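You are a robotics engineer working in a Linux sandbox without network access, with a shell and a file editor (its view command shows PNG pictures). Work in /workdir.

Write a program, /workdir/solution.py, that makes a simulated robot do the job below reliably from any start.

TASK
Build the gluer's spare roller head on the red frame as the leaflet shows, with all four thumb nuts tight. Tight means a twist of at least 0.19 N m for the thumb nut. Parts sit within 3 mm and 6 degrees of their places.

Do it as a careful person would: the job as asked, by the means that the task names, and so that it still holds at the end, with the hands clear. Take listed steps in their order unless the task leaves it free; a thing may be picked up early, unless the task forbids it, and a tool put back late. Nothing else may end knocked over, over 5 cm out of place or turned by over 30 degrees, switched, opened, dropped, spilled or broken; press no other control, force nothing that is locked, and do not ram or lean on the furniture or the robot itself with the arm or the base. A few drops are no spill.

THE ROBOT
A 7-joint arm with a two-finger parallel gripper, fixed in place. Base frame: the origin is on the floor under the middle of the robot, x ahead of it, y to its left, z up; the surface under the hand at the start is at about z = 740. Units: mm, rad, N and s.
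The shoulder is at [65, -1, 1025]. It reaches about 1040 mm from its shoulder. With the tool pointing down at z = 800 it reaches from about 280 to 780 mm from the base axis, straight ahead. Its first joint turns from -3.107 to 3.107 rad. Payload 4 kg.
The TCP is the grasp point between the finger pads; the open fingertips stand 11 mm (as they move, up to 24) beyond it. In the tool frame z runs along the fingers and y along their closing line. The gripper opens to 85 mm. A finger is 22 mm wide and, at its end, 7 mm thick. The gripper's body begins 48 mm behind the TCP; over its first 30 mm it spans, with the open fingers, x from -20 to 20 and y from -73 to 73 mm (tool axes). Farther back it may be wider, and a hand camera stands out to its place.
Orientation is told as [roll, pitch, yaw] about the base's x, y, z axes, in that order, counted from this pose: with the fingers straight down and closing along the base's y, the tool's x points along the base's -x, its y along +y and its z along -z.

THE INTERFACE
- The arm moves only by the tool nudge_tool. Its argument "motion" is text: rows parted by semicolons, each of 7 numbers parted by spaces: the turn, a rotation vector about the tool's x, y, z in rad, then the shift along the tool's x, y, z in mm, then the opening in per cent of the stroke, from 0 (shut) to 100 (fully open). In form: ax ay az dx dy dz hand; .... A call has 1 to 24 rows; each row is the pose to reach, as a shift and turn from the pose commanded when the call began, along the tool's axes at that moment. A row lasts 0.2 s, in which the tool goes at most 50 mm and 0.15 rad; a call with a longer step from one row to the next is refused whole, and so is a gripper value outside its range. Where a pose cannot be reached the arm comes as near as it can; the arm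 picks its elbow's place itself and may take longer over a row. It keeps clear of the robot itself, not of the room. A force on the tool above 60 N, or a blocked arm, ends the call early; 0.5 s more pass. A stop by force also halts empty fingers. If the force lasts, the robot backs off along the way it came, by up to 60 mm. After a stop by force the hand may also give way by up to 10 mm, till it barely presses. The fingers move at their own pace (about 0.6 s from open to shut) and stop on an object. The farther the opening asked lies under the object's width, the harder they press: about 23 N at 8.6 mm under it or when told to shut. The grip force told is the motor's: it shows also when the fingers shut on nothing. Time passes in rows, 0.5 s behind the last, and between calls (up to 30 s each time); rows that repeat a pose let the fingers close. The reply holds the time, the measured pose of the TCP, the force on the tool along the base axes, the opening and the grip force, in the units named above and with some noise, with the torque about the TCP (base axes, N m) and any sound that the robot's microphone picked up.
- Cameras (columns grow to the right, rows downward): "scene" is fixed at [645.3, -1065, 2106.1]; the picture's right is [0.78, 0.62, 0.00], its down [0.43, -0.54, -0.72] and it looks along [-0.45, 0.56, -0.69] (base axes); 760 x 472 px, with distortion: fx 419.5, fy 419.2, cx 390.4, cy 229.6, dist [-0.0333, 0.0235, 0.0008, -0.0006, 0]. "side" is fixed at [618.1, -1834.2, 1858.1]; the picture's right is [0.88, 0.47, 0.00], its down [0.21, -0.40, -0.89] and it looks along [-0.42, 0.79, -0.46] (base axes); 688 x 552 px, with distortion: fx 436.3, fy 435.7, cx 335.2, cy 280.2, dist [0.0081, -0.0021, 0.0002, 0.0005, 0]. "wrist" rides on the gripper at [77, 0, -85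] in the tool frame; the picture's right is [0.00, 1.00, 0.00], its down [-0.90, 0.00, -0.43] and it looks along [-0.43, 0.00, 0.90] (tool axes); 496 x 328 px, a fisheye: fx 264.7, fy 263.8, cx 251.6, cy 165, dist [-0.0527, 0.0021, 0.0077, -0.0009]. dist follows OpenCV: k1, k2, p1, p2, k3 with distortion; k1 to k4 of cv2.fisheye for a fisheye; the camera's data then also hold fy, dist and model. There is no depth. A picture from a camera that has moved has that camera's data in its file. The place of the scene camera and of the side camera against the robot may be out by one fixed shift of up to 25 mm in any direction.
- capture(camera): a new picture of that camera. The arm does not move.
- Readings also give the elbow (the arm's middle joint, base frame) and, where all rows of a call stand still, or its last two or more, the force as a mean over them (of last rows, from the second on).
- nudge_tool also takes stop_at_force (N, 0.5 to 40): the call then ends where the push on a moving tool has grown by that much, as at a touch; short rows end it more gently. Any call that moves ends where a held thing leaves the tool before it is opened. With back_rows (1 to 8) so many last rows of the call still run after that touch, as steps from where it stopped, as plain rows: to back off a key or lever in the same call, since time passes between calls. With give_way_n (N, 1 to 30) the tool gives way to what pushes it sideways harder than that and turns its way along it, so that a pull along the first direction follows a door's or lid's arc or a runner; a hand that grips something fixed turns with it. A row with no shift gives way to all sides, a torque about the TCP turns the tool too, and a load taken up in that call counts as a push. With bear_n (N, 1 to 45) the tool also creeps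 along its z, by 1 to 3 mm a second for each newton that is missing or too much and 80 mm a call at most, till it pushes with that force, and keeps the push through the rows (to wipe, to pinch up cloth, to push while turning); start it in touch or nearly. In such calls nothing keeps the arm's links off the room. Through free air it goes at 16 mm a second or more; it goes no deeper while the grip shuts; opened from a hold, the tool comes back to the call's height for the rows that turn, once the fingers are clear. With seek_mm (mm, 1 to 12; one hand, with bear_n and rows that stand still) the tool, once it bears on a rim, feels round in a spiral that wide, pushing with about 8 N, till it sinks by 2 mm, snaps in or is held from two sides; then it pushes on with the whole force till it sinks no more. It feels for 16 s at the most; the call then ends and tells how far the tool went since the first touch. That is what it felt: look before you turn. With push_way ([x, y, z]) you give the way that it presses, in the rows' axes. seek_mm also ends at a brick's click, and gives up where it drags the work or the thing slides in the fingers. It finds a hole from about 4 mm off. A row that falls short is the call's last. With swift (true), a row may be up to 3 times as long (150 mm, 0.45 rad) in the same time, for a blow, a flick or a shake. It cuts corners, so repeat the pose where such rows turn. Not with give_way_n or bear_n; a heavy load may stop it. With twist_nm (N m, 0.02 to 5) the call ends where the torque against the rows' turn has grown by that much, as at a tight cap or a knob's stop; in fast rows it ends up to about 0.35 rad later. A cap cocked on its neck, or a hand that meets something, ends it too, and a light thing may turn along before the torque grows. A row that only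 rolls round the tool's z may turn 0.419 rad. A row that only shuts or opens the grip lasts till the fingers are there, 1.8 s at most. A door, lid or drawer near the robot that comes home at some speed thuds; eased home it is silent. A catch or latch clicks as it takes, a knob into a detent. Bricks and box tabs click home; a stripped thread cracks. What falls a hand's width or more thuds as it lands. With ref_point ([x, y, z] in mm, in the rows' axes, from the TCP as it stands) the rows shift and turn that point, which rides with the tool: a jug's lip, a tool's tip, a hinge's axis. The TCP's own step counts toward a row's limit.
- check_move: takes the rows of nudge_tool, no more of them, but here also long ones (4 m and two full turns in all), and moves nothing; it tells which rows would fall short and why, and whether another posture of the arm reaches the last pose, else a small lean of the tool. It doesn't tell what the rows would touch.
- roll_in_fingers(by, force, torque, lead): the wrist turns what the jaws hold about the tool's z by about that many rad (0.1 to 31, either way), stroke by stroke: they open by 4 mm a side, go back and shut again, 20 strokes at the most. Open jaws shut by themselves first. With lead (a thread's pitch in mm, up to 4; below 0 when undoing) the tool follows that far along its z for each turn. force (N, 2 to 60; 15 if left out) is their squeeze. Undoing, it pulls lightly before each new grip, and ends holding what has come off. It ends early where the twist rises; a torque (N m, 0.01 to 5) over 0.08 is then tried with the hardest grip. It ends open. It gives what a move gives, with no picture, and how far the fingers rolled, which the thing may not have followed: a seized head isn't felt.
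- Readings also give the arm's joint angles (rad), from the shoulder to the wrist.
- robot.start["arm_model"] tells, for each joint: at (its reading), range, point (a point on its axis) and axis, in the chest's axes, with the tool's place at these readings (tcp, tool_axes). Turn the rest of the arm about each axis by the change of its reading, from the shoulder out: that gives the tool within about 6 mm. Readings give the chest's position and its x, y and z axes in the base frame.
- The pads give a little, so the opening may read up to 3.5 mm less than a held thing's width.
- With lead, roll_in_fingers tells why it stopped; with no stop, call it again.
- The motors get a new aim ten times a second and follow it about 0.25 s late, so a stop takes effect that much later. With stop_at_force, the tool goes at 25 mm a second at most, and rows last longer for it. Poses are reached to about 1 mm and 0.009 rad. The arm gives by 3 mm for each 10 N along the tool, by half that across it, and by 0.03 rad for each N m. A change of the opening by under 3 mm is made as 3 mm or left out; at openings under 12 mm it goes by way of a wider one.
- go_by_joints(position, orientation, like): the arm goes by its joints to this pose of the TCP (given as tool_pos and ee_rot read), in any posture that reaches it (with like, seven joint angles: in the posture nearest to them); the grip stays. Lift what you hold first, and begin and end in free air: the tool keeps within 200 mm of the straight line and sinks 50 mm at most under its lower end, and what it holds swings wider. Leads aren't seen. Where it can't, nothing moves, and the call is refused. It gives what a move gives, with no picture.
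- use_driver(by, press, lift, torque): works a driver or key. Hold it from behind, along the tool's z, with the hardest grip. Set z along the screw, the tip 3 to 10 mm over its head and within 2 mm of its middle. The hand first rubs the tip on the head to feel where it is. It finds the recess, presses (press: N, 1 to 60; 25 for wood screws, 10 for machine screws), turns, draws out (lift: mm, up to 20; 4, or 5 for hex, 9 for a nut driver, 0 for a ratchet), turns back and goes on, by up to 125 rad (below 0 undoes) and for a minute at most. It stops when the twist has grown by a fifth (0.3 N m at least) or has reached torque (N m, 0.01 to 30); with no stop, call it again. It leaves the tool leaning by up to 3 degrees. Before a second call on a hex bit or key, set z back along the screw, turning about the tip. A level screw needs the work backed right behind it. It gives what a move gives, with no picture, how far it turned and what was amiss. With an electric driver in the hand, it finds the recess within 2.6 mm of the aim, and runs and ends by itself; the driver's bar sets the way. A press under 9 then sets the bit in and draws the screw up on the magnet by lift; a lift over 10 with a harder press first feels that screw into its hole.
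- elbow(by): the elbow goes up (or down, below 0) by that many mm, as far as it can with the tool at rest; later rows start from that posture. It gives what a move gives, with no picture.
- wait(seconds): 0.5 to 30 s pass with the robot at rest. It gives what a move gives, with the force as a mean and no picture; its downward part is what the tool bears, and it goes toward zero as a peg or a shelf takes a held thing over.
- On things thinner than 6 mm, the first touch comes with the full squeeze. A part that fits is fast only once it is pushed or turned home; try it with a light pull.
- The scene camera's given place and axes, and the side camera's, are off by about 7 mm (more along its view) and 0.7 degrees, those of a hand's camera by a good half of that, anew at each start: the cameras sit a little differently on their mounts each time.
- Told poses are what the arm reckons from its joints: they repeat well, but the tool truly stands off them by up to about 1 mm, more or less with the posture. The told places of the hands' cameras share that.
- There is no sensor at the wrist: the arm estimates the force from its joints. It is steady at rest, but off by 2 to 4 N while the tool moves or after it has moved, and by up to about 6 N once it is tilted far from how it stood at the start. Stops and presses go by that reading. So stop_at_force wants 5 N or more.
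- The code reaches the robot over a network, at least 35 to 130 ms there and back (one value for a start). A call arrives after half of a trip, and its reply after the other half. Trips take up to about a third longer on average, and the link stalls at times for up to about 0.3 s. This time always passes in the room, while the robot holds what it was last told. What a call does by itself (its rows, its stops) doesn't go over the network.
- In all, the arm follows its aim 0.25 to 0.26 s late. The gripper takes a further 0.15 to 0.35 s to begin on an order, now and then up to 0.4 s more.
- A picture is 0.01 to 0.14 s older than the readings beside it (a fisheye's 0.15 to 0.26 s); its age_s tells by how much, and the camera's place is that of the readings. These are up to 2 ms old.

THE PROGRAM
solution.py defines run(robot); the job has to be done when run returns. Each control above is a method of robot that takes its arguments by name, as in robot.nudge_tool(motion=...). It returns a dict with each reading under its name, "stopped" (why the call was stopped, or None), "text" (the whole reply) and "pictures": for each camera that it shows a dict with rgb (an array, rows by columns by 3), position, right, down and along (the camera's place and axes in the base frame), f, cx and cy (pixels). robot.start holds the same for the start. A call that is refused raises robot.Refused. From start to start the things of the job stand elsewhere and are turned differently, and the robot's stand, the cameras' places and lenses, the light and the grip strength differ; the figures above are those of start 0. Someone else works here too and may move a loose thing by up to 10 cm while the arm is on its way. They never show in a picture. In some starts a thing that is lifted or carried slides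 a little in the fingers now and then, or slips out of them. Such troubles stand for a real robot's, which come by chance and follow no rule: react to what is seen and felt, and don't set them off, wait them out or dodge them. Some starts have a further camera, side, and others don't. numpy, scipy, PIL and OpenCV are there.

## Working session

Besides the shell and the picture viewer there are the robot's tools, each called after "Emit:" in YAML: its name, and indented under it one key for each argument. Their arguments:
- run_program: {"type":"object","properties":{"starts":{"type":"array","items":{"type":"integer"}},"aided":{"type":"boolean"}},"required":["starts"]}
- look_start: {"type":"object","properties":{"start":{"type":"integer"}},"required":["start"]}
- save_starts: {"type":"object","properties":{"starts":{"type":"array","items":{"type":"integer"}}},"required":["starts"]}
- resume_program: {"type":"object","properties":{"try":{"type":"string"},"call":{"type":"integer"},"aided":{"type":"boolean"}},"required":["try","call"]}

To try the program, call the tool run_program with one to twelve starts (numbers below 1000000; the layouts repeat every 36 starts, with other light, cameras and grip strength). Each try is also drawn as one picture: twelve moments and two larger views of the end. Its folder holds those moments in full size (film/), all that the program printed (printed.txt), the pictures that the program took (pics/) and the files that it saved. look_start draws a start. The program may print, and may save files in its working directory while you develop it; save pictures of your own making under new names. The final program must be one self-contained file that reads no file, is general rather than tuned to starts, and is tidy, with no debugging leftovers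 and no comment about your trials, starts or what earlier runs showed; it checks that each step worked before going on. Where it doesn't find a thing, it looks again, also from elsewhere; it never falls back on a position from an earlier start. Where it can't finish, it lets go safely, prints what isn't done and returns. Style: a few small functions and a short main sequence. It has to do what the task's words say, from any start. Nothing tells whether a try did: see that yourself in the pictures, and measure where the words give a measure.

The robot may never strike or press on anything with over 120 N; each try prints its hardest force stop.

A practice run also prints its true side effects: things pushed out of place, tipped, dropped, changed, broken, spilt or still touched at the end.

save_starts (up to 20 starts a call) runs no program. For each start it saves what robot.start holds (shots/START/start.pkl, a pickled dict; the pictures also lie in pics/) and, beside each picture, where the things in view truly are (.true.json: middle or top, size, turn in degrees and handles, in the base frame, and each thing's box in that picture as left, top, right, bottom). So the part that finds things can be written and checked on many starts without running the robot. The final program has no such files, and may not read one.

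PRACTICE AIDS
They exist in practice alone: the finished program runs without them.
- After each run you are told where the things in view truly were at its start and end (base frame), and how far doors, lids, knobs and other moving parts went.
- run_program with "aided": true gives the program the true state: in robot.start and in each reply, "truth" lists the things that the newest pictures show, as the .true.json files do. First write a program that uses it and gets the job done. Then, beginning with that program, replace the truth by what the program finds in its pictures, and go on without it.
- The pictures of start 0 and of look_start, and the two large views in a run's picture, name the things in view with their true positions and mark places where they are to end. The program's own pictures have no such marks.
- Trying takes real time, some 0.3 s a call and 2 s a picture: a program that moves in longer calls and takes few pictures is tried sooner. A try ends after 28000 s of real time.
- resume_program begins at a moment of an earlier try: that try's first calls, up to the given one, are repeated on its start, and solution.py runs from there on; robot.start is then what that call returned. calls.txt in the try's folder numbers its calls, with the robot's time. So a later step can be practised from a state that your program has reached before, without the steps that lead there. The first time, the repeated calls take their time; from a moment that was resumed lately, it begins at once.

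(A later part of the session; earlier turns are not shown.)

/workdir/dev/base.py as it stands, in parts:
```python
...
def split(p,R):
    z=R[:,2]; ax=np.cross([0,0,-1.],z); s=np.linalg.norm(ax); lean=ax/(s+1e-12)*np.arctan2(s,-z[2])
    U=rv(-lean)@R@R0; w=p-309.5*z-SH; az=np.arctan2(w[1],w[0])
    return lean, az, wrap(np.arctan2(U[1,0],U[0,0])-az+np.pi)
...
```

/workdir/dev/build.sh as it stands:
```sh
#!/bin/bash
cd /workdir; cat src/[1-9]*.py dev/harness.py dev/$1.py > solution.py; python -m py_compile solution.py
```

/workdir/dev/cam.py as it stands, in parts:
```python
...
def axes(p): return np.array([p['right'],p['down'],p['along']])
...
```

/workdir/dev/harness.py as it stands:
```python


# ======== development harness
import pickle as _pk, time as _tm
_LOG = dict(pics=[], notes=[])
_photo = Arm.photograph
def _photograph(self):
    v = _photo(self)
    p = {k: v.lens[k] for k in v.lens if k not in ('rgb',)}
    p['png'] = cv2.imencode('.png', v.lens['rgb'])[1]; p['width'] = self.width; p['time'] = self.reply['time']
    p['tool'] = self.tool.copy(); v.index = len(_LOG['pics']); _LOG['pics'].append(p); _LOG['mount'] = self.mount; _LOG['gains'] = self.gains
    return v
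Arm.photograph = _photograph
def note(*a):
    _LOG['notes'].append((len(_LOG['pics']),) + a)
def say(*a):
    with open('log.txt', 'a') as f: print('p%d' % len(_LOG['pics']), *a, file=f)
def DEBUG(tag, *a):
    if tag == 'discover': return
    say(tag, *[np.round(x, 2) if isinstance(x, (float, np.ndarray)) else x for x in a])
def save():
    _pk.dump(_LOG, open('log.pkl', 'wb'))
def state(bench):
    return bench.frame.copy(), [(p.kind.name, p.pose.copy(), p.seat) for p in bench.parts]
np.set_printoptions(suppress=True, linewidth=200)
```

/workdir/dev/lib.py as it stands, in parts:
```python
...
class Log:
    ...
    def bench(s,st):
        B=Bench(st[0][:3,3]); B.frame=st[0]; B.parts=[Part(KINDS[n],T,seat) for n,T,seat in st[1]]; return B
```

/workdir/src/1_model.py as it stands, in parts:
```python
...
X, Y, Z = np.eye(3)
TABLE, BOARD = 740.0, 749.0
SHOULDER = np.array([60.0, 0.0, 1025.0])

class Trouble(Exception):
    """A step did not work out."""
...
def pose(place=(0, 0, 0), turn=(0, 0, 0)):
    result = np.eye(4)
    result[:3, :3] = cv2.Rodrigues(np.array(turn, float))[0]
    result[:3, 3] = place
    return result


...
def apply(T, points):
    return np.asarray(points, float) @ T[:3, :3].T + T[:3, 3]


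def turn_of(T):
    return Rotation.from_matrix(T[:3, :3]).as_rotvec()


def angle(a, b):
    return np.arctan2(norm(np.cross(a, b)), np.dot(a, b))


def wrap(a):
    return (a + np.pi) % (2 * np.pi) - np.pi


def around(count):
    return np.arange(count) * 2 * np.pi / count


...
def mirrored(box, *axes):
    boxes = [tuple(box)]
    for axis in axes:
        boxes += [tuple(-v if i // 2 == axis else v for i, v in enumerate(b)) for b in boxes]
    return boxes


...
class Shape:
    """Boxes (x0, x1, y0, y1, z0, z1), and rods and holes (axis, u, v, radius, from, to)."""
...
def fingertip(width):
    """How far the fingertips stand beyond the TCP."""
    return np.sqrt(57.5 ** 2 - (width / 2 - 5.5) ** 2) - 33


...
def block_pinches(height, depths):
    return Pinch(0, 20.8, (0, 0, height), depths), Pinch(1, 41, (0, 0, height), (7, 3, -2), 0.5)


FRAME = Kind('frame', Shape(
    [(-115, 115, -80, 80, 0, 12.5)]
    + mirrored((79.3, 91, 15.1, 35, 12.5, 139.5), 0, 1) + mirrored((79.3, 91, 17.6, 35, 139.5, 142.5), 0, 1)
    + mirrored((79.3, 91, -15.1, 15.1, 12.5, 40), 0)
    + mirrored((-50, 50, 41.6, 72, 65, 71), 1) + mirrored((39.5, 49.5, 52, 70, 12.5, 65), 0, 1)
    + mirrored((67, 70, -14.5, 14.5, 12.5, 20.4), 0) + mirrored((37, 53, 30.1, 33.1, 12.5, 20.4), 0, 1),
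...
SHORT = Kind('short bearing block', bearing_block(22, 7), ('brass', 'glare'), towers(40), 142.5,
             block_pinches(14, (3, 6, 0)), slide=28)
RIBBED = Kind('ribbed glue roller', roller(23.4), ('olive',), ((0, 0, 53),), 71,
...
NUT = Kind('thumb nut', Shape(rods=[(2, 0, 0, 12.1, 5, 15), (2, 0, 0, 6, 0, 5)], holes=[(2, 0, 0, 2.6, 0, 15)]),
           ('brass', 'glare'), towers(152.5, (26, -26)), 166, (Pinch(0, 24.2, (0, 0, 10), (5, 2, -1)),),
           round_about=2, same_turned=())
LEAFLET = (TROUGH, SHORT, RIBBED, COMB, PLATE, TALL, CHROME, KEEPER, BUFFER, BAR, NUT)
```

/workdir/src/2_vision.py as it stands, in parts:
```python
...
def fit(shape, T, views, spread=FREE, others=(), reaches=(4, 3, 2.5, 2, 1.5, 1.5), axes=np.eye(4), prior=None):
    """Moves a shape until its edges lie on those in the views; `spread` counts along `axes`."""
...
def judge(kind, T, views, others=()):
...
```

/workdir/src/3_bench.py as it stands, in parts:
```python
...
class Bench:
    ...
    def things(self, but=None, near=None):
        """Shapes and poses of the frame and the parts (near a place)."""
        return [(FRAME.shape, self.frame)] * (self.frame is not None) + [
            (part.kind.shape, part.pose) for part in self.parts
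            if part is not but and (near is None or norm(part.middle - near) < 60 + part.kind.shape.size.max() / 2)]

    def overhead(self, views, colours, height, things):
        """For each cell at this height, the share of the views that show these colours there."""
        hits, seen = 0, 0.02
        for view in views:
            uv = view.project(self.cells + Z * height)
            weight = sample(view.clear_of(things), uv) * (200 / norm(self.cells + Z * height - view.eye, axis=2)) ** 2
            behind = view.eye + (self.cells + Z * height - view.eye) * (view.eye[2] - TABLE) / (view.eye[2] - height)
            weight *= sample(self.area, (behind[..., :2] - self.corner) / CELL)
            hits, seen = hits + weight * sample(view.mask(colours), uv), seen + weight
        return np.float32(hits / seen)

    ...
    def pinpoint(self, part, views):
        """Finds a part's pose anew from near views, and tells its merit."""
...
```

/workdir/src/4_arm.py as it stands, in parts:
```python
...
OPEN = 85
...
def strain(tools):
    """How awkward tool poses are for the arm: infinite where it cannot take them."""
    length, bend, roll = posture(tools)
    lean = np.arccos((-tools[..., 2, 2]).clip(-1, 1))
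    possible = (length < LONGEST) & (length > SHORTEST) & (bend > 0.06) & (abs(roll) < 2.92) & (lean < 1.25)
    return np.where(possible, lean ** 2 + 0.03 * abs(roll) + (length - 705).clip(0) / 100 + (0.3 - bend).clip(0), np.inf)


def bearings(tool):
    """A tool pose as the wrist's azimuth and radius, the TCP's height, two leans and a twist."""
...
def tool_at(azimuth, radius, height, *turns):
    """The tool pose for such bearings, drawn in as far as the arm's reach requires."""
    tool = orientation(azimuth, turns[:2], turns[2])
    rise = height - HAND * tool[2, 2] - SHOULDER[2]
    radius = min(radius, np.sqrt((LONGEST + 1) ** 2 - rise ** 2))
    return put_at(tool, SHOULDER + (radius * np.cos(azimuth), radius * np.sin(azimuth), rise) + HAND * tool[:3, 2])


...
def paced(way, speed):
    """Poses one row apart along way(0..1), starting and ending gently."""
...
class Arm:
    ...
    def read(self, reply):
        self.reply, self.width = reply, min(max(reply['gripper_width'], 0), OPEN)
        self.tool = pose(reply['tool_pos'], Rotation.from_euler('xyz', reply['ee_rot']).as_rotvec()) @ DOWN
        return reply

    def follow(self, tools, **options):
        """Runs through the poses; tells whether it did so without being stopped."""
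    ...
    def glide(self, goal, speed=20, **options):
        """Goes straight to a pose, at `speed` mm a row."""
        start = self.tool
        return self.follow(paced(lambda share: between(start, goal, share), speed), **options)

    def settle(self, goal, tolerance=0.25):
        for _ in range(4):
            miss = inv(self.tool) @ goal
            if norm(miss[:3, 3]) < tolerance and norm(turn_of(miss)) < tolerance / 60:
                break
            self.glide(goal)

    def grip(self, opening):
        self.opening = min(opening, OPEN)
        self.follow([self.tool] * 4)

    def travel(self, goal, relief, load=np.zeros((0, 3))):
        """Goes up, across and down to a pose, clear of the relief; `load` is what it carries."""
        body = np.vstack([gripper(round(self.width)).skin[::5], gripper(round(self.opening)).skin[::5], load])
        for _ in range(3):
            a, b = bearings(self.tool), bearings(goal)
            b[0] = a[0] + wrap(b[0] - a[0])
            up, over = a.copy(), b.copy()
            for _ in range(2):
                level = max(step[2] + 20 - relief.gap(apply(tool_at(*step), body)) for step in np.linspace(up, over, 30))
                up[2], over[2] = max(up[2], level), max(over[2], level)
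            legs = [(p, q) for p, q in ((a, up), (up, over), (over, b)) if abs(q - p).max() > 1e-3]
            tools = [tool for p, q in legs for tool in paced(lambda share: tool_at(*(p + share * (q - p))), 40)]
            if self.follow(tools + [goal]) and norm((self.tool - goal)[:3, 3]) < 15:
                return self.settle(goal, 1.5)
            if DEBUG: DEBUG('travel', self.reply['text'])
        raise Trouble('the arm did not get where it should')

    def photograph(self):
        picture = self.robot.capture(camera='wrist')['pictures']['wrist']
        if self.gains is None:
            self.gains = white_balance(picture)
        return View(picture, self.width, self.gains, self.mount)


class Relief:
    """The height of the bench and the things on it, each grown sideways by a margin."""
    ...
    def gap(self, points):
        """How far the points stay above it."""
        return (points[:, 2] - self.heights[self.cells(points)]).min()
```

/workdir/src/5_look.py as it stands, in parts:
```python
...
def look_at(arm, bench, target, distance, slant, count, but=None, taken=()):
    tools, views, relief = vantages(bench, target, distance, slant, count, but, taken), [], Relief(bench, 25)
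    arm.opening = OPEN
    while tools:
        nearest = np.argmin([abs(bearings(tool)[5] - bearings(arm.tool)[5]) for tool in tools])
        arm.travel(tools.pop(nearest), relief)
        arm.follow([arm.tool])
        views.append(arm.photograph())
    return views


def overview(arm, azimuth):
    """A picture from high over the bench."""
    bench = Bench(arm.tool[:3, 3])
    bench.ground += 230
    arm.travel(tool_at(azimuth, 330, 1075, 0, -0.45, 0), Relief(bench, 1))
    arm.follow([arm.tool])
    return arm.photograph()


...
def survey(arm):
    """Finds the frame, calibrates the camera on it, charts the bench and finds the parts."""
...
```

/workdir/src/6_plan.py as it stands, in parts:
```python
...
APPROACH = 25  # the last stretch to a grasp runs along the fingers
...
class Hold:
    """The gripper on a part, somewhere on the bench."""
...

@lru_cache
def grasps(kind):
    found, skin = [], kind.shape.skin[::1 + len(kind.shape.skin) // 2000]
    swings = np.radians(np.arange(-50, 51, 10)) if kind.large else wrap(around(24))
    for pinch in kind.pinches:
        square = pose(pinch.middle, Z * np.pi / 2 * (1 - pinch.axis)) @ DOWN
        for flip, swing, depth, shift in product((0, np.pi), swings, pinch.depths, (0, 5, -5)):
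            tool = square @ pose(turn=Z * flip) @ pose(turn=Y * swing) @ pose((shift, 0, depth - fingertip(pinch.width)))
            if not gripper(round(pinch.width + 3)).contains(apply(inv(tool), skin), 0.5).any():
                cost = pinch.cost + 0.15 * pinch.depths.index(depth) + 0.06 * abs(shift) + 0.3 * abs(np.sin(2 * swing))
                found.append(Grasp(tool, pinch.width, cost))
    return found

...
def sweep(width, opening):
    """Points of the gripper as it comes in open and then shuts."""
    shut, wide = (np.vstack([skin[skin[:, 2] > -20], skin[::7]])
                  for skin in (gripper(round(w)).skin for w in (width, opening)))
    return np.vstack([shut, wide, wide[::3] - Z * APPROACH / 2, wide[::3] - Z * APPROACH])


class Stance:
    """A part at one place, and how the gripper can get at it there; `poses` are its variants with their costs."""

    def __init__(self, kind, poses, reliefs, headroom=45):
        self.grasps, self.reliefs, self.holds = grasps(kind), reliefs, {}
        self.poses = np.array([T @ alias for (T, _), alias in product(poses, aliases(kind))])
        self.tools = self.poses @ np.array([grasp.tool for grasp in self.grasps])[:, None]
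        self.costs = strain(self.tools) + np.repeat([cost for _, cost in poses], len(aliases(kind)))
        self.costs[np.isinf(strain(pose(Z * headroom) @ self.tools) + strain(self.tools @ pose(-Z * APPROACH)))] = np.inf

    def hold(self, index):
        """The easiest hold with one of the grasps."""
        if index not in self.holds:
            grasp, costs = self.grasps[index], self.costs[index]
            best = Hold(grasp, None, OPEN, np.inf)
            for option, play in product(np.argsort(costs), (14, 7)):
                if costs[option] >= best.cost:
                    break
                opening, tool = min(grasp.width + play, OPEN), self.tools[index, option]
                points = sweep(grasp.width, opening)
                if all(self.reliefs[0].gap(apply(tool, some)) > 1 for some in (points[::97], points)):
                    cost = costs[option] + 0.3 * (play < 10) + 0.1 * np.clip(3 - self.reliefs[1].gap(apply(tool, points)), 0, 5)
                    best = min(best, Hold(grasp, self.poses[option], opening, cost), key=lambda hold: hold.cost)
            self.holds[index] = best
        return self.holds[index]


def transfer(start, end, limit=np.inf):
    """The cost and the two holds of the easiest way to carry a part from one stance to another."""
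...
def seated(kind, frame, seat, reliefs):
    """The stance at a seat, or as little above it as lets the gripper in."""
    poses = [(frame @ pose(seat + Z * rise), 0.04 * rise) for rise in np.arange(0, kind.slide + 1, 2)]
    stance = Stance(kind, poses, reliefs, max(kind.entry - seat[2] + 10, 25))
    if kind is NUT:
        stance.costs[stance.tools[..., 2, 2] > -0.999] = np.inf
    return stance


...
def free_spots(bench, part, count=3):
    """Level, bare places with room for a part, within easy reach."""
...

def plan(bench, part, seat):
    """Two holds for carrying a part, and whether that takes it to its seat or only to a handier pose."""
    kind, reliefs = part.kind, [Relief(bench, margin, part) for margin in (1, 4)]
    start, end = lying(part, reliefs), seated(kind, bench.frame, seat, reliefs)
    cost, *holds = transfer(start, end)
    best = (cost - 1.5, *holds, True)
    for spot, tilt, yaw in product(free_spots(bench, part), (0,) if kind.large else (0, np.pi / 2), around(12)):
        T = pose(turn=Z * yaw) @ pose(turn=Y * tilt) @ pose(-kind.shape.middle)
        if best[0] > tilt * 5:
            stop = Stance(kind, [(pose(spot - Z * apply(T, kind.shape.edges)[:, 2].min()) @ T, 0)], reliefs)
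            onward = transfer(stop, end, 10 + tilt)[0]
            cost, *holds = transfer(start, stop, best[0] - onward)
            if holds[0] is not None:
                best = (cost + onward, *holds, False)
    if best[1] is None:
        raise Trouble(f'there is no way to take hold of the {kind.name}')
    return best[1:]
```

```bash
cd /workdir && python - <<'E'
s=open('src/1_model.py').read()
a=s.index("@lru_cache\ndef gripper"); b=s.index("@lru_cache\ndef fingers")
s=s[:a]+'''@lru_cache
def gripper(width):
    tip, half = fingertip(width), width / 2
    finger = [(-11, 11, half, half + 7.2, tip - 38, tip), (-13.5, 13.5, half + 5, half + 15, tip - 38, tip - 5.5),
              (-20, 20, max(half - 5, 9), half + 25, -66, tip - 38), (-14, 14, half + 9, 63 + width / 7, -100, tip - 48)]
    body = [(-12.5, 12.5, -45, 45, -100, -48), (66, 95, -13, 13, -125, -84), (30, 95, -20, 20, -125, -103),
            (0, 82, -48, 48, -168, -145)]
    return Shape([box for link in finger for box in mirrored(link, 1)] + body,
                 [(2, 0, 0, 39, -146, -98), (2, 0, 0, 47, -230, -146)], step=50, grain=3)


'''+s[b:]
s=s.replace("TABLE, BOARD = 740.0, 749.0","TABLE, BOARD = 740.0, 749.0\nSTUD_TOP = 166.0  # above the frame's foot")
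s=s.replace("block_pinches(14, (3, 6, 0)), slide=28)","block_pinches(14, (5, 2, -1)), slide=28)")
open('src/1_model.py','w').write(s)

s=open('src/6_plan.py').read()
a=s.index("            for option, play in product("); b=s.index("            self.holds[index] = best")
s=s[:a]+'''            for option, play in product(np.argsort(costs), self.plays):
                if costs[option] >= best.cost:
                    break
                opening, tool = min(grasp.width + play, OPEN), self.tools[index, option]
                points = sweep(grasp.width, opening)
                if all(self.reliefs[0].gap(apply(tool, some)) > 1 for some in (points[::97], points)):
                    tight = sum(np.clip(3 - relief.gap(apply(tool, points)), 0, 4) for relief in self.reliefs[1:])
                    cost = costs[option] + 0.2 * self.plays.index(play) + 0.06 * tight
                    best = min(best, Hold(grasp, self.poses[option], opening, cost), key=lambda hold: hold.cost)
'''+s[b:]
s=s.replace("""    def __init__(self, kind, poses, reliefs, headroom=45):
        self.grasps, self.reliefs, self.holds = grasps(kind), reliefs, {}""","""    def __init__(self, kind, poses, reliefs, plays=(14, 7), headroom=45):
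        self.grasps, self.reliefs, self.plays, self.holds = grasps(kind), reliefs, plays, {}""")
s=s.replace("stance = Stance(kind, poses, reliefs, max(kind.entry - seat[2] + 10, 25))","stance = Stance(kind, poses, reliefs, (8, 3.5), STUD_TOP + 12 - seat[2])")
s=s.replace("for margin in (1, 4)]","for margin in (0, 2, 4)]")
a=s.index("    for spot, tilt, yaw in product("); b=s.index("    if best[1] is None")
s=s[:a]+'''    for spot, tilt in product(free_spots(bench, part), (0,) if kind.large else (0, np.pi / 2)):
        if best[0] > 5 * tilt:
            upright = Stance(kind, [(T, 0) for T in resting(kind, spot, 0)], reliefs) if tilt else None
            for T in resting(kind, spot, tilt):
                stop = Stance(kind, [(T, 0)], reliefs)
                onward = 5 * tilt + transfer(stop, upright or end)[0]
                cost, *holds = transfer(start, stop, best[0] - onward if onward < np.inf else 0)
                if holds[0] is not None:
                    best = (cost + onward, *holds, False)
'''+s[b:]
s=s.replace('''def plan(bench''','''def resting(kind, spot, tilt):
    """The poses in which a part can be put down on a spot, upright or on its side."""
    poses = [pose(turn=Z * yaw) @ pose(turn=Y * tilt) @ pose(-kind.shape.middle)
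             for yaw in around(1 if kind.round_about == 2 and not tilt else 12)]
    return [pose(spot - Z * apply(T, kind.shape.edges)[:, 2].min()) @ T for T in poses]


def plan(bench''')
open('src/6_plan.py','w').write(s)

s=open('src/4_arm.py').read()
a=s.index("    def travel("); b=s.index("    def photograph")
s=s[:a]+'''    def travel(self, goal, relief, opening, load=np.zeros((0, 3))):
        """Goes up, across and down to a pose, clear of the relief; `load` is what it carries."""
        body = np.vstack([gripper(round(self.width)).skin[::5], gripper(round(opening or self.width)).skin[::5], load])
        for _ in range(3):
            a, b = bearings(self.tool), bearings(goal)
            b[0] = a[0] + wrap(b[0] - a[0])
            up, over = a.copy(), b.copy()
            for _ in range(2):
                level = max(step[2] + 20 - relief.gap(apply(tool_at(*step), body)) for step in np.linspace(up, over, 30))
                up[2], over[2] = max(up[2], level), max(over[2], level)
            rise, cross, sink = (paced(lambda share: tool_at(*(p + share * (q - p))), 40)
                                 for p, q in ((a, up), (up, over), (over, b)))
            if up[2] == a[2] or self.follow(rise):
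                self.opening = opening
                if self.follow(cross + sink) and norm((self.tool - goal)[:3, 3]) < 15:
                    return self.settle(goal, 1.5)
            if DEBUG: DEBUG('travel', self.reply['text'])
            if not opening:
                break
        raise Trouble('the arm did not get where it should')

'''+s[b:]
s=s.replace("""    def photograph(self):
""","""    def photograph(self):
        self.follow([self.tool])
""")
open('src/4_arm.py','w').write(s)
s=open('src/5_look.py').read()
s=s.replace("    arm.opening = OPEN\n","").replace("        arm.travel(tools.pop(nearest), relief)\n        arm.follow([arm.tool])\n","        arm.travel(tools.pop(nearest), relief, OPEN)\n")
s=s.replace("Relief(bench, 1))\n    arm.follow([arm.tool])\n","Relief(bench, 1), OPEN)\n")
open('src/5_look.py','w').write(s)
E
cat > src/7_work.py <<'E'


# ---------------------------------------------------------------- handling the parts

IN_HAND = np.array([2, 0.4, 0.6, 0.04, 0.1, 0.03])  # how sure a held part's pose is, in the tool's axes
NEARBY = np.array([2, 2, 2, 0.003, 0.003, 0.02])


def inspect(arm, bench, part):
    """Looks closely at a loose part; tells whether it is still there."""
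    views = look_at(arm, bench, part.middle, 230 if part.kind.large else 175, 0.5, 3, part)
    merit = bench.pinpoint(part, views)
    if DEBUG: DEBUG('inspect', part, merit, views)
    return merit > 0.4


def take(arm, bench, part, hold):
    """Grips a part and lifts it clear; gives its pose in the tool's axes."""
    ready = hold.tool @ pose(-Z * APPROACH)
    arm.travel(ready, Relief(bench, 25), hold.opening)
    arm.settle(ready)
    view = arm.photograph()
    if DEBUG: DEBUG('ready', part, view)
    arm.glide(hold.tool, 3, stop_at_force=7)
    if DEBUG: DEBUG('down', (inv(hold.tool) @ arm.tool)[:3, 3], arm.reply['stopped'], arm.reply['wrist_force'])
    if norm((arm.tool - hold.tool)[:3, 3]) > 3:
        arm.glide(ready)
        raise Trouble(f'something is in the way at the {part.kind.name}')
    arm.settle(hold.tool)
    arm.grip(0)
    held = inv(hold.grasp.tool) @ inv(hold.pose) @ hold.tool @ inv(arm.tool) @ hold.pose if False else inv(hold.grasp.tool)
    if DEBUG: DEBUG('grip', arm.width, arm.reply['gripper_force'], arm.reply['wrist_force'])
    arm.glide(pose(Z * 30) @ arm.tool, 8)
    if DEBUG: DEBUG('lift', arm.width, arm.reply['stopped'], arm.reply['wrist_force'])
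    if abs(arm.width - hold.grasp.width + 1) > 3:
        raise Trouble(f'the {part.kind.name} is not in the fingers')
    return held


def in_hand(arm, part, held, view):
    """The pose of the held part in the tool's axes, as a view shows it."""
    part.pose = fit(part.kind.shape, view.tool @ held, [view], IN_HAND, axes=view.tool)
    if DEBUG: DEBUG('hand', part, view, held)
    return inv(view.tool) @ part.pose


def insert(arm, bench, part, held, hold):
    """Brings a held part over its guides, aims it by sight and lowers it."""
    kind, place = part.kind, inv(bench.frame) @ hold.pose
    high = STUD_TOP + 6 - apply(place, kind.shape.edges)[:, 2].min()
    low = max(kind.entry + 4 - place[2, 3], 3)

    def tool(height):
        return bench.frame @ pose(Z * height) @ place @ inv(held)
    arm.travel(tool(high), Relief(bench, 25, part), 0, apply(held, kind.shape.edges))
    for height in (high, low):
        arm.glide(tool(height), 10, stop_at_force=10)
        arm.settle(tool(height))
        view = arm.photograph()
        held = in_hand(arm, part, held, view)
        frame = fit(FRAME.shape, bench.frame, [view], NEARBY, bench.things()[1:])
        if DEBUG: DEBUG('frame', bench, frame, view)
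        bench.shift_frame(frame)
        arm.settle(tool(height))
    for height, speed in ((max(low - 10, 0), 1), (min(max(low - 10, 0), 4), 4), (0, 1)):
        if not arm.glide(tool(height), speed, stop_at_force=6):
            break
    short = (arm.tool - tool(0))[2, 3]
    if DEBUG: DEBUG('lowered', short, arm.reply['stopped'], arm.reply['wrist_force'])
    if short > 2 and kind is not NUT:
        arm.follow([arm.tool] * 2, bear_n=10, seek_mm=3, push_way=list(-Z @ arm.tool[:3, :3]))
        if DEBUG: DEBUG('seek', (arm.tool - tool(0))[:3, 3], arm.reply['text'])
    part.pose = arm.tool @ held


def let_go(arm, hold):
    arm.grip(hold.opening)
    arm.glide(arm.tool @ pose(-Z * APPROACH), 8)


def screw(arm):
    for _ in range(4):
        reply = arm.read(arm.robot.roll_in_fingers(by=31, force=15, torque=0.25, lead=1.0))
        if DEBUG: DEBUG('roll', reply['text'])
        if reply['stopped']:
            break


def build_in(arm, bench, kind, seat):
    for _ in range(5):
        part = next(part for part in bench.parts if part.kind is kind and part.seat is None)
        if not inspect(arm, bench, part):
            raise Trouble('gone')
        start, end, final = plan(bench, part, seat)
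        if DEBUG: DEBUG('plan', part, start, end, final)
        held = take(arm, bench, part, start)
        if final:
            insert(arm, bench, part, held, end)
            if kind is NUT:
                screw(arm)
            let_go(arm, end)
            part.pose, part.seat = bench.frame @ pose(seat), seat
            views = look_at(arm, bench, part.middle, 200, 0.4, 2, part)
            if DEBUG: DEBUG('check', bench, part, views)
            return
        arm.travel(pose(Z * 15) @ end.pose @ inv(held), Relief(bench, 25, part), 0, apply(held, kind.shape.edges))
        held = in_hand(arm, part, held, arm.photograph())
        arm.glide(end.pose @ inv(held), 2, stop_at_force=6)
        let_go(arm, end)
        part.pose = end.pose
E
python - <<'E'
s=open('/workdir/src/3_bench.py').read()
s=s.replace("    def overhead(",'''    def shift_frame(self, frame):
        """Takes a new pose for the frame, and with it for the parts that are built in."""
        for part in self.parts:
            if part.seat is not None:
                part.pose = frame @ inv(self.frame) @ part.pose
        self.frame = frame

    def overhead(''')
open('/workdir/src/3_bench.py','w').write(s)
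s=open('/workdir/dev/harness.py').read()
a=s.index("def DEBUG"); b=s.index("def save")
s=s[:a]+'''def _d(A, B, k=None):
    D = inv(A) @ B; m = k.shape.middle if k else np.zeros(3)
    return np.round(np.r_[apply(D, m) - m, np.degrees(turn_of(D))], 1)
def _desc(h):
    g = h.grasp.tool
    return f"w{h.grasp.width:.0f} o{h.opening:.0f} lean{np.degrees(angle(h.tool[:3,2],-Z)):.0f} c{h.cost:.1f}"
def DEBUG(tag, *a):
    if tag == 'discover': return
    if tag == 'inspect':
        p, m, V = a; note(tag, p.kind.name, p.pose.copy(), [v.index for v in V])
        return say('==', p.kind.name, np.round(p.middle), 'tilt %.0f merit %.2f' % (np.degrees(angle(p.pose[:3, 2], Z)), m), 't', _LOG['pics'][-1]['time'])
    if tag == 'plan':
        p, s, e, final = a
        return say(tag, _desc(s), '>', _desc(e), 'at', np.round(e.pose[:3, 3]), 'tip', np.round(apply(s.grasp.tool, (0, 0, fingertip(s.grasp.width)))), final)
    if tag == 'ready':
        p, v = a; return note(tag, p.kind.name, p.pose.copy(), [v.index])
    if tag == 'hand':
        p, v, held = a; note(tag, p.kind.name, p.pose.copy(), [v.index]); s = judge(p.kind, p.pose, [v])
        c = apply(held, p.kind.shape.middle); A = pose(c); D = inv(v.tool) @ p.pose @ inv(held)
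        return say(tag, np.round(np.r_[apply(D, c) - c, np.degrees(turn_of(D))], 1), 'e%.2f l%.0f' % (s.edges, s.length))
    if tag == 'frame':
        b, F, v = a; note(tag, 'frame', F.copy(), [v.index]); s = judge(FRAME, F, [v], b.things()[1:])
        return say(tag, _d(b.frame, F), 'e%.2f l%.0f' % (s.edges, s.length))
    if tag == 'check':
        b, p, V = a; o = b.things(p); T = fit(p.kind.shape, p.pose, V, others=o, reaches=(6, 4, 3, 2, 1.5, 1.5)); s = judge(p.kind, T, V, o)
        note(tag, p.kind.name, T, [v.index for v in V]); note('state', state(b))
        return say(tag, _d(p.pose, T, p.kind), 'e%.2f l%.0f' % (s.edges, s.length))
    say(tag, *[np.round(x, 2) if isinstance(x, (float, np.ndarray)) else ' / '.join(l for l in x.split('\\n') if not l.startswith(('time', 'ee_rot', 'joint', 'elbow', 'chest'))) if isinstance(x, str) else x for x in a])
'''+s[b:]
open('/workdir/dev/harness.py','w').write(s)
E
cat > dev/x3.py <<'E'
def run(robot):
    try:
        arm=Arm(robot); bench=survey(arm); note('state',state(bench))
        for kind in LEAFLET:
            for seat in kind.seats:
                try: build_in(arm,bench,kind,seat)
                except (Trouble,StopIteration) as e:
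                    say('TROUBLE',e); print('trouble',kind.name,e); arm.grip(arm.width+8)
                save()
    finally: save()
E
dev/build.sh x3; time dev/par.sh dev/t9.py 0 3 16 17 19 11
```

```text
0
  20s
  glue t r754 t8 [w58 o72 lean15 c0.1 cant0 > w58 o66 lean20 c2.2] rise40
  short  r386 t90 [w41 o55 lean30 c0.4 cant0 > w41 o55 lean60 c1.2] [w21 o35 lean0 c0.0 cant0 > w21 o29 lean0 c0.5] rise0
  green  r335 t90 [w20 o34 lean1 c0.1 cant0 > w20 o34 lean0 c0.0] [w20 o34 lean60 c1.4 cant0 > w20 o28 lean30 c0.5] rise18
3
  12s
  glue t r811 t6 [w2 o16 lean24 c0.2 cant0 > w2 o16 lean30 c0.3] [w58 o72 lean20 c0.1 cant0 > w58 o66 lean20 c2.1] rise40
  stripp r735 t1 [w4 o18 lean7 c0.9 cant8 > w4 o12 lean0 c0.1] rise2
  feed p r875 t7 [w3 o17 lean36 c0.4 cant0 > w3 o17 lean40 c0.7] [w3 o17 lean0 c0.1 cant0 > w3 o11 lean0 c0.6] rise2
16
  19s
  glue t r786 t0 [w2 o16 lean10 c0.1 cant0 > w2 o16 lean10 c0.1] [w58 o72 lean10 c0.0 cant0 > w58 o66 lean10 c2.1] rise40
  keeper r490 t152 [w41 o48 lean2 c0.2 cant0 > w41 o55 lean60 c1.3] [w41 o55 lean45 c0.7 cant0 > w41 o55 lean45 c0.8] [w21 o35 lean0 c0.0 cant0 > w21 o29 lean0 c0.0] rise0
  thumb  r659 t179 [w24 o38 lean44 c0.8 cant0 > w24 o38 lean45 c0.8] [w24 o38 lean45 c0.7 cant0 > w24 o38 lean45 c0.6] [w24 o38 lean0 c0.0 cant0 > w24 o32 lean0 c0.0] rise0
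17
  11s
  glue t r823 t5 NONE
  feed p r808 t13 [w50 o64 lean8 c0.2 cant0 > w50 o64 lean20 c0.2] [w3 o17 lean0 c0.0 cant0 > w3 o11 lean0 c0.4] rise2
19
  27s
  glue t r828 t1 [w2 o16 lean20 c0.1 cant0 > w2 o16 lean20 c0.2] [w58 o72 lean10 c0.2 cant0 > w58 o66 lean10 c2.1] rise40
  short  r531 t90 [w41 o55 lean15 c0.3 cant0 > w41 o55 lean15 c0.1] [w41 o55 lean45 c0.6 cant0 > w41 o55 lean45 c0.7] [w21 o35 lean0 c0.0 cant0 > w21 o29 lean0 c0.5] rise0
  thumb  r502 t90 [w24 o38 lean8 c0.1 cant0 > w24 o38 lean0 c0.0] [w24 o38 lean45 c0.6 cant0 > w24 o38 lean45 c0.7] [w24 o38 lean0 c0.0 cant0 > w24 o32 lean0 c0.0] rise-0
11
  12s
  glue t r762 t0 [w58 o72 lean20 c0.2 cant0 > w58 o66 lean20 c2.2] rise40
  short  r559 t1 [w41 o55 lean1 c0.0 cant0 > w41 o55 lean0 c0.0] [w21 o35 lean0 c0.0 cant0 > w21 o29 lean0 c0.5] rise0
  thumb  r588 t49 [w24 o38 lean49 c1.0 cant0 > w24 o32 lean0 c0.0] rise-0
real	0m59.049s
user	1m42.647s
sys	0m1.300s
```

```bash
cd /workdir && python - <<'E'
s=open('src/6_plan.py').read()
s=s.replace("plays=(14, 7), headroom=45):","plays=(14, 7), ceiling=TABLE + 60):")
s=s.replace("""        self.costs[np.isinf(strain(pose(Z * headroom) @ self.tools) + strain(self.tools @ pose(-Z * APPROACH)))] = np.inf
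""","""        lifted = np.array([pose(Z * (ceiling - apply(T, kind.shape.edges)[:, 2].min())) for T in self.poses]) @ self.tools
        self.costs[np.isinf(strain(lifted) + strain(self.tools @ pose(-Z * APPROACH)))] = np.inf
""")
s=s.replace("(8, 3.5), STUD_TOP + 12 - seat[2])","(8, 3.5), TABLE + STUD_TOP + 8)")
open('src/6_plan.py','w').write(s)
E
dev/build.sh x3; python dev/t9.py 0
```

```text
0
  20s
  glue t r754 t8 [w58 o72 lean15 c0.1 cant0 > w58 o66 lean20 c2.2] rise40
  short  r386 t90 [w41 o55 lean30 c0.4 cant0 > w41 o55 lean60 c1.2] [w21 o35 lean0 c0.0 cant0 > w21 o29 lean0 c0.5] rise0
  green  r335 t90 [w20 o34 lean1 c0.1 cant0 > w20 o34 lean0 c0.0] [w20 o34 lean60 c1.4 cant0 > w20 o28 lean30 c0.5] rise18
```

Emit:
run_program:
  starts: [0]

```text
start 0: the program ran to its end; ended at 2642 s after 1276 calls; force stops 0; side effects: none; picture: runs/012_start0/film.png
truly, at the start (base frame, mm): roller frame middle [480.0, 292.0, 823.0], turned -45.0 degrees; glue trough middle [804.0, 126.0, 762.0], turned -164.0 degrees; short bearing block middle [297.0, 305.0, 750.0], turned 117.0 degrees; tall bearing block middle [112.0, 513.0, 773.0], turned -177.0 degrees; keeper block middle [176.0, 470.0, 759.0], turned -48.0 degrees; green buffer middle [127.0, 328.0, 749.0], turned -37.0 degrees; bridge bar middle [74.0, 449.0, 763.0], turned 45.0 degrees; short bearing block middle [540.0, 80.0, 760.0], turned -45.0 degrees; tall bearing block middle [644.0, -16.0, 773.0], turned -30.0 degrees; keeper block middle [667.0, -47.0, 759.0], turned -45.0 degrees; green buffer middle [547.0, -6.0, 758.0], turned 145.0 degrees; bridge bar middle [491.0, 32.0, 763.0], turned 45.0 degrees; ribbed glue roller middle [245.0, 493.0, 775.0], turned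 -45.0 degrees; chrome roller middle [663.0, 76.0, 775.0], turned -45.0 degrees; brass feed plate middle [308.0, 574.0, 764.0], turned -174.0 degrees; stripper comb middle [710.0, 253.0, 753.0], turned 110.0 degrees
truly, at the end (base frame, mm): roller frame middle [480.0, 291.0, 823.0], turned -45.0 degrees; glue trough middle [480.0, 291.0, 767.0], turned 134.0 degrees; short bearing block middle [420.0, 352.0, 791.0], turned -45.0 degrees; tall bearing block middle [540.0, 231.0, 826.0], turned 135.0 degrees; keeper block middle [539.0, 231.0, 859.0], turned -45.0 degrees; green buffer middle [420.0, 353.0, 872.0], turned -22.0 degrees; bridge bar middle [74.0, 447.0, 763.0], turned 46.0 degrees; short bearing block middle [540.0, 231.0, 791.0], turned -45.0 degrees; tall bearing block middle [420.0, 352.0, 826.0], turned -45.0 degrees; keeper block middle [420.0, 352.0, 859.0], turned 134.0 degrees; green buffer middle [539.0, 231.0, 872.0], turned -150.0 degrees; bridge bar middle [540.0, 231.0, 887.0], turned 135.0 degrees; ribbed glue roller middle [479.0, 292.0, 792.0], turned 135.0 degrees; chrome roller middle [480.0, 290.0, 839.0], turned -45.0 degrees; brass feed plate middle [444.0, 255.0, 818.0], turned -45.0 degrees; stripper comb middle [516.0, 327.0, 818.0], turned -44.0 degrees
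trouble bridge bar the bridge bar is not in the fingers
```

```bash
cd /workdir; cut -c1-210 runs/012_start0/log.txt | sed 's/  */ /g' | grep -v '^p[0-9]* \(down\|lift\|frame\)' | head -150
```

```text
p18 == glue trough [804. 126. 761.] tilt 8 merit 0.68 t 125.7
p18 plan w58 o72 lean15 c0.1 > w58 o66 lean20 c2.2 at [480. 292. 793.] tip [-6. 0. 20.] True
p19 grip 58.4 22.9 [-0.1, 0.9, -0.2]
p20 hand [-0.1 -0.1 1.2 -0.2 1.7 -0. ] e0.56 l1664
p21 hand [ 0.1 -0. 0.2 -0.1 -0. -0.1] e0.53 l1661
p21 lowered -0.1 None [-1.2, 1.2, -0.8]
p23 check [ 1.3 -0. 3.7 -4.6 -2.5 -0.6] e0.61 l2911
p26 == short bearing block [540. 80. 760.] tilt 1 merit 0.63 t 218.0
p26 plan w21 o35 lean1 c0.0 > w21 o29 lean0 c0.5 at [540. 231. 780.] tip [0. 0. 9.] True
p27 grip 20.8 22.3 [1.1, -0.3, 0.3]
p28 hand [ 0.7 0.4 0.5 -0.2 1.3 0. ] e0.54 l697
p29 hand [-0.1 -0. 0.2 0. -0.1 0.1] e0.54 l692
p29 lowered 0.86 None [0.0, -0.6, 0.7]
p31 check [-0.3 -0.4 0.6 -0.2 1.4 0. ] e0.51 l801
p34 == short bearing block [297. 305. 751.] tilt 90 merit 0.60 t 316.1
p34 plan w41 o48 lean30 c0.5 > w41 o55 lean60 c1.2 at [ 41. 605. 740.] tip [-3. 0. 12.] False
p35 grip 40.9 23.1 [0.4, -0.6, 1.3]
p36 hand [0.4 0.2 0.1 0.7 1.3 0.7] e0.62 l771
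p39 == short bearing block [ 41. 605. 751.] tilt 1 merit 0.67 t 375.7
p39 plan w21 o35 lean1 c0.0 > w21 o29 lean0 c0.5 at [420. 352. 779.] tip [0. 0. 9.] True
p40 grip 20.8 23.0 [0.3, 0.3, 0.2]
p41 hand [ 0.5 0.3 -0. 0.1 1.3 0.4] e0.53 l702
p42 hand [ 0. 0. -0. 0.1 -0. -0.1] e0.54 l693
p42 lowered 0.81 None [0.4, 1.0, -0.3]
p44 check [-0.2 -0.5 0.2 -0.9 0.5 0.1] e0.57 l869
p47 == ribbed glue roller [245. 493. 774.] tilt 4 merit 0.60 t 467.0
p47 plan w47 o61 lean4 c0.0 > w47 o50 lean0 c0.7 at [480. 291. 793.] tip [ 0. 0. -7.] True
p48 grip 46.9 22.8 [1.7, 2.5, 1.5]
p49 hand [-0.3 0.3 0.3 -0. -0.6 0.2] e0.58 l983
p50 hand [ 0.1 0. -0.3 0. 0.1 0. ] e0.52 l989
p50 lowered 1.09 None [-0.5, 0.7, -3.2]
p52 check [ 0.2 0.5 -0.6 1.3 -0.9 0.4] e0.54 l1550
p55 == stripper comb [711. 252. 753.] tilt 7 merit 0.76 t 566.6
p55 plan w4 o18 lean7 c0.2 > w4 o12 lean0 c0.1 at [516. 328. 813.] tip [ 0. 23. 5.] True
p56 grip 4.0 20.1 [-0.8, -1.3, 0.8]
p57 hand [ 1.2 0.5 0.7 1.1 -6. -0.2] e0.55 l1350
p58 hand [-0.1 -0.2 0.6 0.5 0.2 0.3] e0.54 l1269
p58 lowered 5.2 stopped in row 12: the force on the tool changed by as much as was asked; the commanded pose now lies on the row's line, as far along as the tool got [0.4, 0.3, 0.3]
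p58 seek [1.5 0.46 0.3 ] tool_pos: [531.9, 347.3, 843.0] / wrist_force: [1.5, 0.7, 6.9] / mean force: [-0.79, -0.19, 7.37] / ft_torque: [0.09, 0.15, -0.18] / gripper_width: 4.0 / gripper_force: 19.6 / the tool
p60 check [ 0.6 0.4 0.4 1.3 -0. 0.9] e0.71 l2702
p63 == feed plate [308. 574. 763.] tilt 9 merit 0.64 t 679.1
p63 plan w3 o17 lean9 c0.1 > w3 o11 lean0 c0.3 at [443. 255. 813.] tip [-54. -7. 5.] True
p64 grip 4.0 20.0 [0.4, -0.2, 0.5]
p65 hand [ 0.4 -0.1 0.3 1.6 4.2 0.2] e0.55 l973
p66 hand [-0.2 -0. 0.5 1.3 -1.1 0.3] e0.57 l968
p66 lowered 8.7 stopped in row 8: the force on the tool changed by as much as was asked; the commanded pose now lies on the row's line, as far along as the tool got [0.5, 0.3, -1.6]
p66 seek [ 1.52 1.6 -0.3 ] tool_pos: [402.7, 290.5, 840.4] / wrist_force: [-0.3, -0.1, 1.2] / mean force: [-0.44, -0.44, 6.52] / ft_torque: [0.06, 0.33, -0.05] / gripper_width: 4.0 / gripper_force: 20.3 / the
p68 check [-0.1 0.7 -0.2 1. 0.3 0.2] e0.63 l1789
p71 == tall bearing block [111. 513. 773.] tilt 0 merit 0.68 t 777.1
p71 plan w21 o35 lean0 c0.0 > w21 o29 lean0 c0.5 at [540. 231. 802.] tip [ 0. 0. 23.] True
p72 grip 20.8 22.8 [1.1, -0.8, 0.3]
p73 hand [ 1.1 0.3 -0.3 0.1 1.5 0.1] e0.65 l888
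p74 hand [ 0. -0. -0.1 0.1 -0.2 0. ] e0.65 l887
p74 lowered 19.96 stopped in row 18: the force on the tool changed by as much as was asked; the commanded pose now lies on the row's line, as far along as the tool got [2.7, 1.8, -0.4]
p74 seek [1.17 0.71 1.26] tool_pos: [540.7, 231.6, 849.1] / wrist_force: [-0.8, -0.1, 1.2] / mean force: [2.06, 1.37, 7.63] / ft_torque: [0.0, 0.05, 0.07] / gripper_width: 20.8 / gripper_force: 22.7 / the tool 
p76 check [-0. -0.2 0.8 -0.5 -0.5 0. ] e0.52 l922
p79 == tall bearing block [644. -17. 773.] tilt 0 merit 0.63 t 881.4
p79 plan w21 o35 lean0 c0.0 > w21 o29 lean0 c0.2 at [420. 352. 801.] tip [ 0. 0. 23.] True
p80 grip 21.1 22.8 [0.7, 0.4, 0.7]
p81 hand [ 0.6 0.4 -0.4 -0.1 0.5 -0.2] e0.62 l908
p82 hand [-0. 0.1 0.2 0. -0.3 -0.2] e0.43 l910
p82 lowered 2.58 stopped in row 9: the force on the tool changed by as much as was asked; the commanded pose now lies on the row's line, as far along as the tool got [3.0, 2.3, 2.1]
p82 seek [0.5 0.99 2.48] tool_pos: [420.4, 352.8, 851.4] / wrist_force: [-0.4, 0.5, 2.4] / mean force: [1.41, 0.1, 9.1] / ft_torque: [-0.15, 0.19, 0.12] / gripper_width: 20.8 / gripper_force: 23.2 / the tool w
p84 check [-0.6 0.4 0.1 -0.2 -0.1 -0.4] e0.63 l938
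p87 == chrome roller [663. 75. 775.] tilt 21 merit 0.55 t 981.2
p87 plan w36 o50 lean6 c0.0 > w36 o44 lean0 c0.0 at [481. 291. 840.] tip [ 0. 0. -8.] True
p88 grip 35.6 23.1 [1.0, 0.6, 0.9]
p89 hand [-0.5 0.4 0.4 -0. -1.2 0.1] e0.50 l904
p90 hand [-0. -0. 0. -0. 0.2 0.2] e0.53 l907
p90 lowered 0.52 None [1.6, 1.8, -0.2]
p92 check [ 0.9 0.1 -1.2 -0.3 -0.7 -0.3] e0.42 l1312
p95 == keeper block [176. 470. 760.] tilt 1 merit 0.67 t 1069.4
p95 plan w21 o35 lean1 c0.0 > w21 o29 lean0 c0.0 at [540. 231. 850.] tip [0. 0. 6.] True
p96 grip 21.1 23.5 [0.4, -0.6, 0.5]
p97 hand [ 0. 0.4 0.3 0.8 2.5 -0.1] e0.47 l479
p98 hand [ 0.3 0. 0.3 -0.1 -2.1 0. ] e0.50 l474
p98 lowered 1.04 None [1.9, 1.4, 5.8]
p100 check [-0.5 -0.2 0.7 1.6 -1.1 -0.1] e0.52 l534
p103 == keeper block [667. -48. 759.] tilt 1 merit 0.69 t 1159.7
p103 plan w21 o28 lean30 c1.0 > w21 o29 lean30 c0.5 at [420. 352. 849.] tip [-0. 0. 9.] True
p104 grip 21.1 23.3 [0.1, -0.7, 1.2]
p105 hand [-1. 0.3 -0.1 0.3 0. 0. ] e0.45 l416
p106 hand [-0.1 0. 0. -0.4 -0. -0.1] e0.40 l419
p106 lowered 0.53 None [2.8, 2.3, 4.7]
p108 check [-0.8 0.3 -0.4 3.4 -1.7 0.1] e0.53 l486
p111 == green buffer [547. -7. 758.] tilt 0 merit 0.89 t 1250.2
p111 plan w20 o34 lean0 c0.0 > w20 o28 lean0 c0.0 at [540. 230. 863.] tip [0. 0. 4.] True
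p112 grip 19.5 22.2 [0.4, 0.5, 0.9]
p113 hand [-0.6 0.3 -0.1 0.3 0.1 0. ] e0.72 l205
p114 hand [ 0.1 0.1 -0. -0.6 -0. 0. ] e0.48 l231
p114 lowered -0.35 None [-0.4, 0.0, 0.7]
p116 check [-0.4 -0.5 -0.8 -1.2 0.6 0. ] e0.80 l269
p119 == green buffer [127. 328. 749.] tilt 90 merit 0.75 t 1333.0
p119 plan w20 o34 lean1 c0.1 > w20 o34 lean0 c0.0 at [ 52. 598. 750.] tip [0. 5. 9.] False
p120 grip 18.5 22.9 [-0.4, 0.9, 0.6]
p121 hand [-0.2 0.2 0.2 -0. -0.1 0.5] e0.76 l158
p124 == green buffer [ 44. 594. 750.] tilt 90 merit 0.67 t 1389.8
p124 plan w20 o34 lean60 c1.4 > w20 o28 lean30 c0.5 at [420. 352. 881.] tip [ 0. -1. 7.] True
p125 grip 18.5 22.9 [0.7, 0.5, 1.8]
p126 hand [-0.7 0.2 0.2 0.7 0.1 -0.2] e0.84 l144
p127 hand [-0.1 0. -0. 0.3 -1. -0.1] e0.29 l145
p127 lowered -0.84 None [0.2, 0.1, 1.8]
p129 check [-0.7 1.1 -0.9 0.5 -0. -0. ] e0.83 l271
p132 == bridge bar [492. 32. 763.] tilt 1 merit 0.82 t 1474.1
p132 plan w18 o32 lean1 c0.0 > w18 o26 lean0 c0.0 at [540. 230. 882.] tip [0. 0. 4.] True
p133 grip 18.2 22.9 [0.8, 0.4, 0.9]
p134 hand [-0.4 0.4 0.1 0.2 -0.2 0.1] e0.73 l379
p135 hand [-0.2 0.1 0.2 -0.7 -0.6 -0.1] e0.70 l381
p135 lowered 0.2 None [0.2, 0.7, 2.0]
p137 check [-0.5 1.1 -0.4 -0.4 1.5 0.2] e0.63 l791
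p140 == bridge bar [ 74. 449. 763.] tilt 2 merit 0.73 t 1559.6
p140 plan w18 o32 lean2 c0.0 > w18 o26 lean0 c0.0 at [420. 352. 882.] tip [0. 0. 4.] True
p141 grip 18.2 22.9 [1.2, -0.3, 1.8]
p141 TROUBLE the bridge bar is not in the fingers
p144 == thumb nut [244. 401. 757.] tilt 1 merit 0.73 t 1602.6
p144 plan w24 o38 lean1 c0.0 > w24 o32 lean0 c0.0 at [558. 249. 892.] tip [0. 0. 5.] True
p145 grip 24.8 22.8 [1.5, 0.1, 1.2]
p146 hand [ 0.9 0.3 0. 0.9 -0.7 -0. ] e0.58 l254
p147 hand [ 0.1 -0. -0.1 0.3 -0.2 0. ] e0.51 l254
p147 lowered 7.82 stopped in row 5: the force on the tool changed by as much as was asked; the commanded pose now lies on the row's line, as far along as the tool got [0.5, 0.4, 1.9]
p147 roll tool_pos: [557.4, 249.7, 926.3] / wrist_force: [0.6, 0.3, 0.5] / mean force: [0.56, 0.37, 0.56] / ft_torque: [-0.3, 0.38, 0.01] / gripper_width: 37.6 / gripper_force: 0.0 / fingers rolled: 15.882 / st
p147 roll tool_pos: [558.1, 250.2, 924.5] / wrist_force: [0.8, 0.9, 0.2] / mean force: [0.81, 0.76, 0.12] / ft_torque: [-0.28, 0.21, 0.04] / gripper_width: 35.6 / gripper_force: 0.2 / fingers rolled: 15.708 / s
p147 roll tool_pos: [558.0, 249.8, 923.5] / wrist_force: [1.6, 0.9, 0.7] / mean force: [1.64, 0.87, 0.55] / ft_torque: [-0.28, 0.45, 0.08] / gripper_width: 35.6 / gripper_force: 0.0 / fingers rolled: 6.51 / str
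p149 check [-0.2 0.6 0.5 -0.1 2.5 -0. ] e0.59 l371
p152 == thumb nut [595. -56. 757.] tilt 1 merit 0.70 t 1867.9
p152 plan w24 o38 lean1 c0.0 > w24 o32 lean0 c0.0 at [521. 212. 891.] tip [0. 0. 5.] True
p153 grip 24.4 23.0 [0.3, 1.8, 0.6]
p154 hand [ 0.1 0.3 0. 0.9 -0.4 -0. ] e0.67 l201
p155 hand [-0. 0.1 0. 0.2 -0.1 0. ] e0.68 l203
p155 lowered 7.36 stopped in row 3: the force on the tool changed by as much as was asked; the commanded pose now lies on the row's line, as far along as the tool got [2.4, 1.5, 1.7]
p155 roll tool_pos: [520.5, 213.2, 926.2] / wrist_force: [1.6, 0.3, 0.4] / mean force: [1.58, 0.48, 0.34] / ft_torque: [-0.2, 0.5, 0.13] / gripper_width: 35.6 / gripper_force: 0.0 / fingers rolled: 16.232 / str
p155 roll tool_pos: [521.2, 213.2, 924.0] / wrist_force: [1.9, 1.3, 0.8] / mean force: [1.83, 1.31, 0.89] / ft_torque: [-0.4, 0.51, 0.06] / gripper_width: 35.6 / gripper_force: 0.2 / fingers rolled: 15.708 / st
p155 roll tool_pos: [521.4, 213.1, 923.6] / wrist_force: [1.0, 0.2, 2.0] / mean force: [0.96, 0.11, 1.96] / ft_torque: [-0.21, 0.32, 0.03] / gripper_width: 35.6 / gripper_force: 0.0 / fingers rolled: 5.864 / st
p157 check [-0.2 0.1 -0.1 -0.4 -0.7 -0. ] e0.54 l372
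p160 == thumb nut [699. -73. 757.] tilt 0 merit 0.76 t 2129.0
p160 plan w24 o38 lean0 c0.0 > w24 o32 lean0 c0.0 at [438. 370. 891.] tip [0. 0. 5.] True
p161 grip 24.4 22.3 [0.7, 1.4, 1.3]
p162 hand [ 0.2 0.3 -0.1 0.9 -1.4 0. ] e0.49 l220
p163 hand [ 0. 0.1 -0.1 0.1 -0.4 0. ] e0.52 l221
p163 lowered 5.21 stopped in row 8: the force on the tool changed by as much as was asked; the commanded pose now lies on the row's line, as far along as the tool got [1.7, 0.4, 1.8]
p163 roll tool_pos: [438.4, 370.5, 925.7] / wrist_force: [0.2, 0.4, 0.5] / mean force: [0.34, 0.62, 0.59] / ft_torque: [-0.07, 0.27, 0.09] / gripper_width: 36.3 / gripper_force: 0.1 / fingers rolled: 16.057 / s
p163 roll tool_pos: [438.0, 370.5, 924.4] / wrist_force: [0.4, 0.7, 1.2] / mean force: [0.29, 0.78, 1.15] / ft_torque: [-0.21, 0.26, 0.05] / gripper_width: 35.6 / gripper_force: 0.1 / fingers rolled: 15.708 / s
p163 roll tool_pos: [438.3, 371.1, 924.0] / wrist_force: [1.3, 0.7, 1.7] / mean force: [1.46, 0.76, 1.67] / ft_torque: [-0.24, 0.39, 0.05] / gripper_width: 35.6 / gripper_force: 0.0 / fingers rolled: 5.864 / st
p165 check [-0.6 0.1 -0.2 -1.1 3.4 0. ] e0.67 l369
p168 == thumb nut [ 30. 443. 749.] tilt 15 merit 0.76 t 2392.9
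p168 plan w24 o38 lean15 c0.1 > w24 o32 lean0 c0.0 at [402. 333. 893.] tip [0. 0. 8.] True
p169 grip 23.1 22.5 [0.9, -1.0, 1.4]
p170 hand [ 0.1 0.3 -0. -0. -1. 0. ] e0.62 l203
p171 hand [ 0.1 0.1 -0. -0.5 0. -0. ] e0.61 l206
p171 lowered 7.2 stopped in row 1: the force on the tool changed by as much as was asked; the commanded pose now lies on the row's line, as far along as the tool got [1.0, 0.9, 1.8]
```

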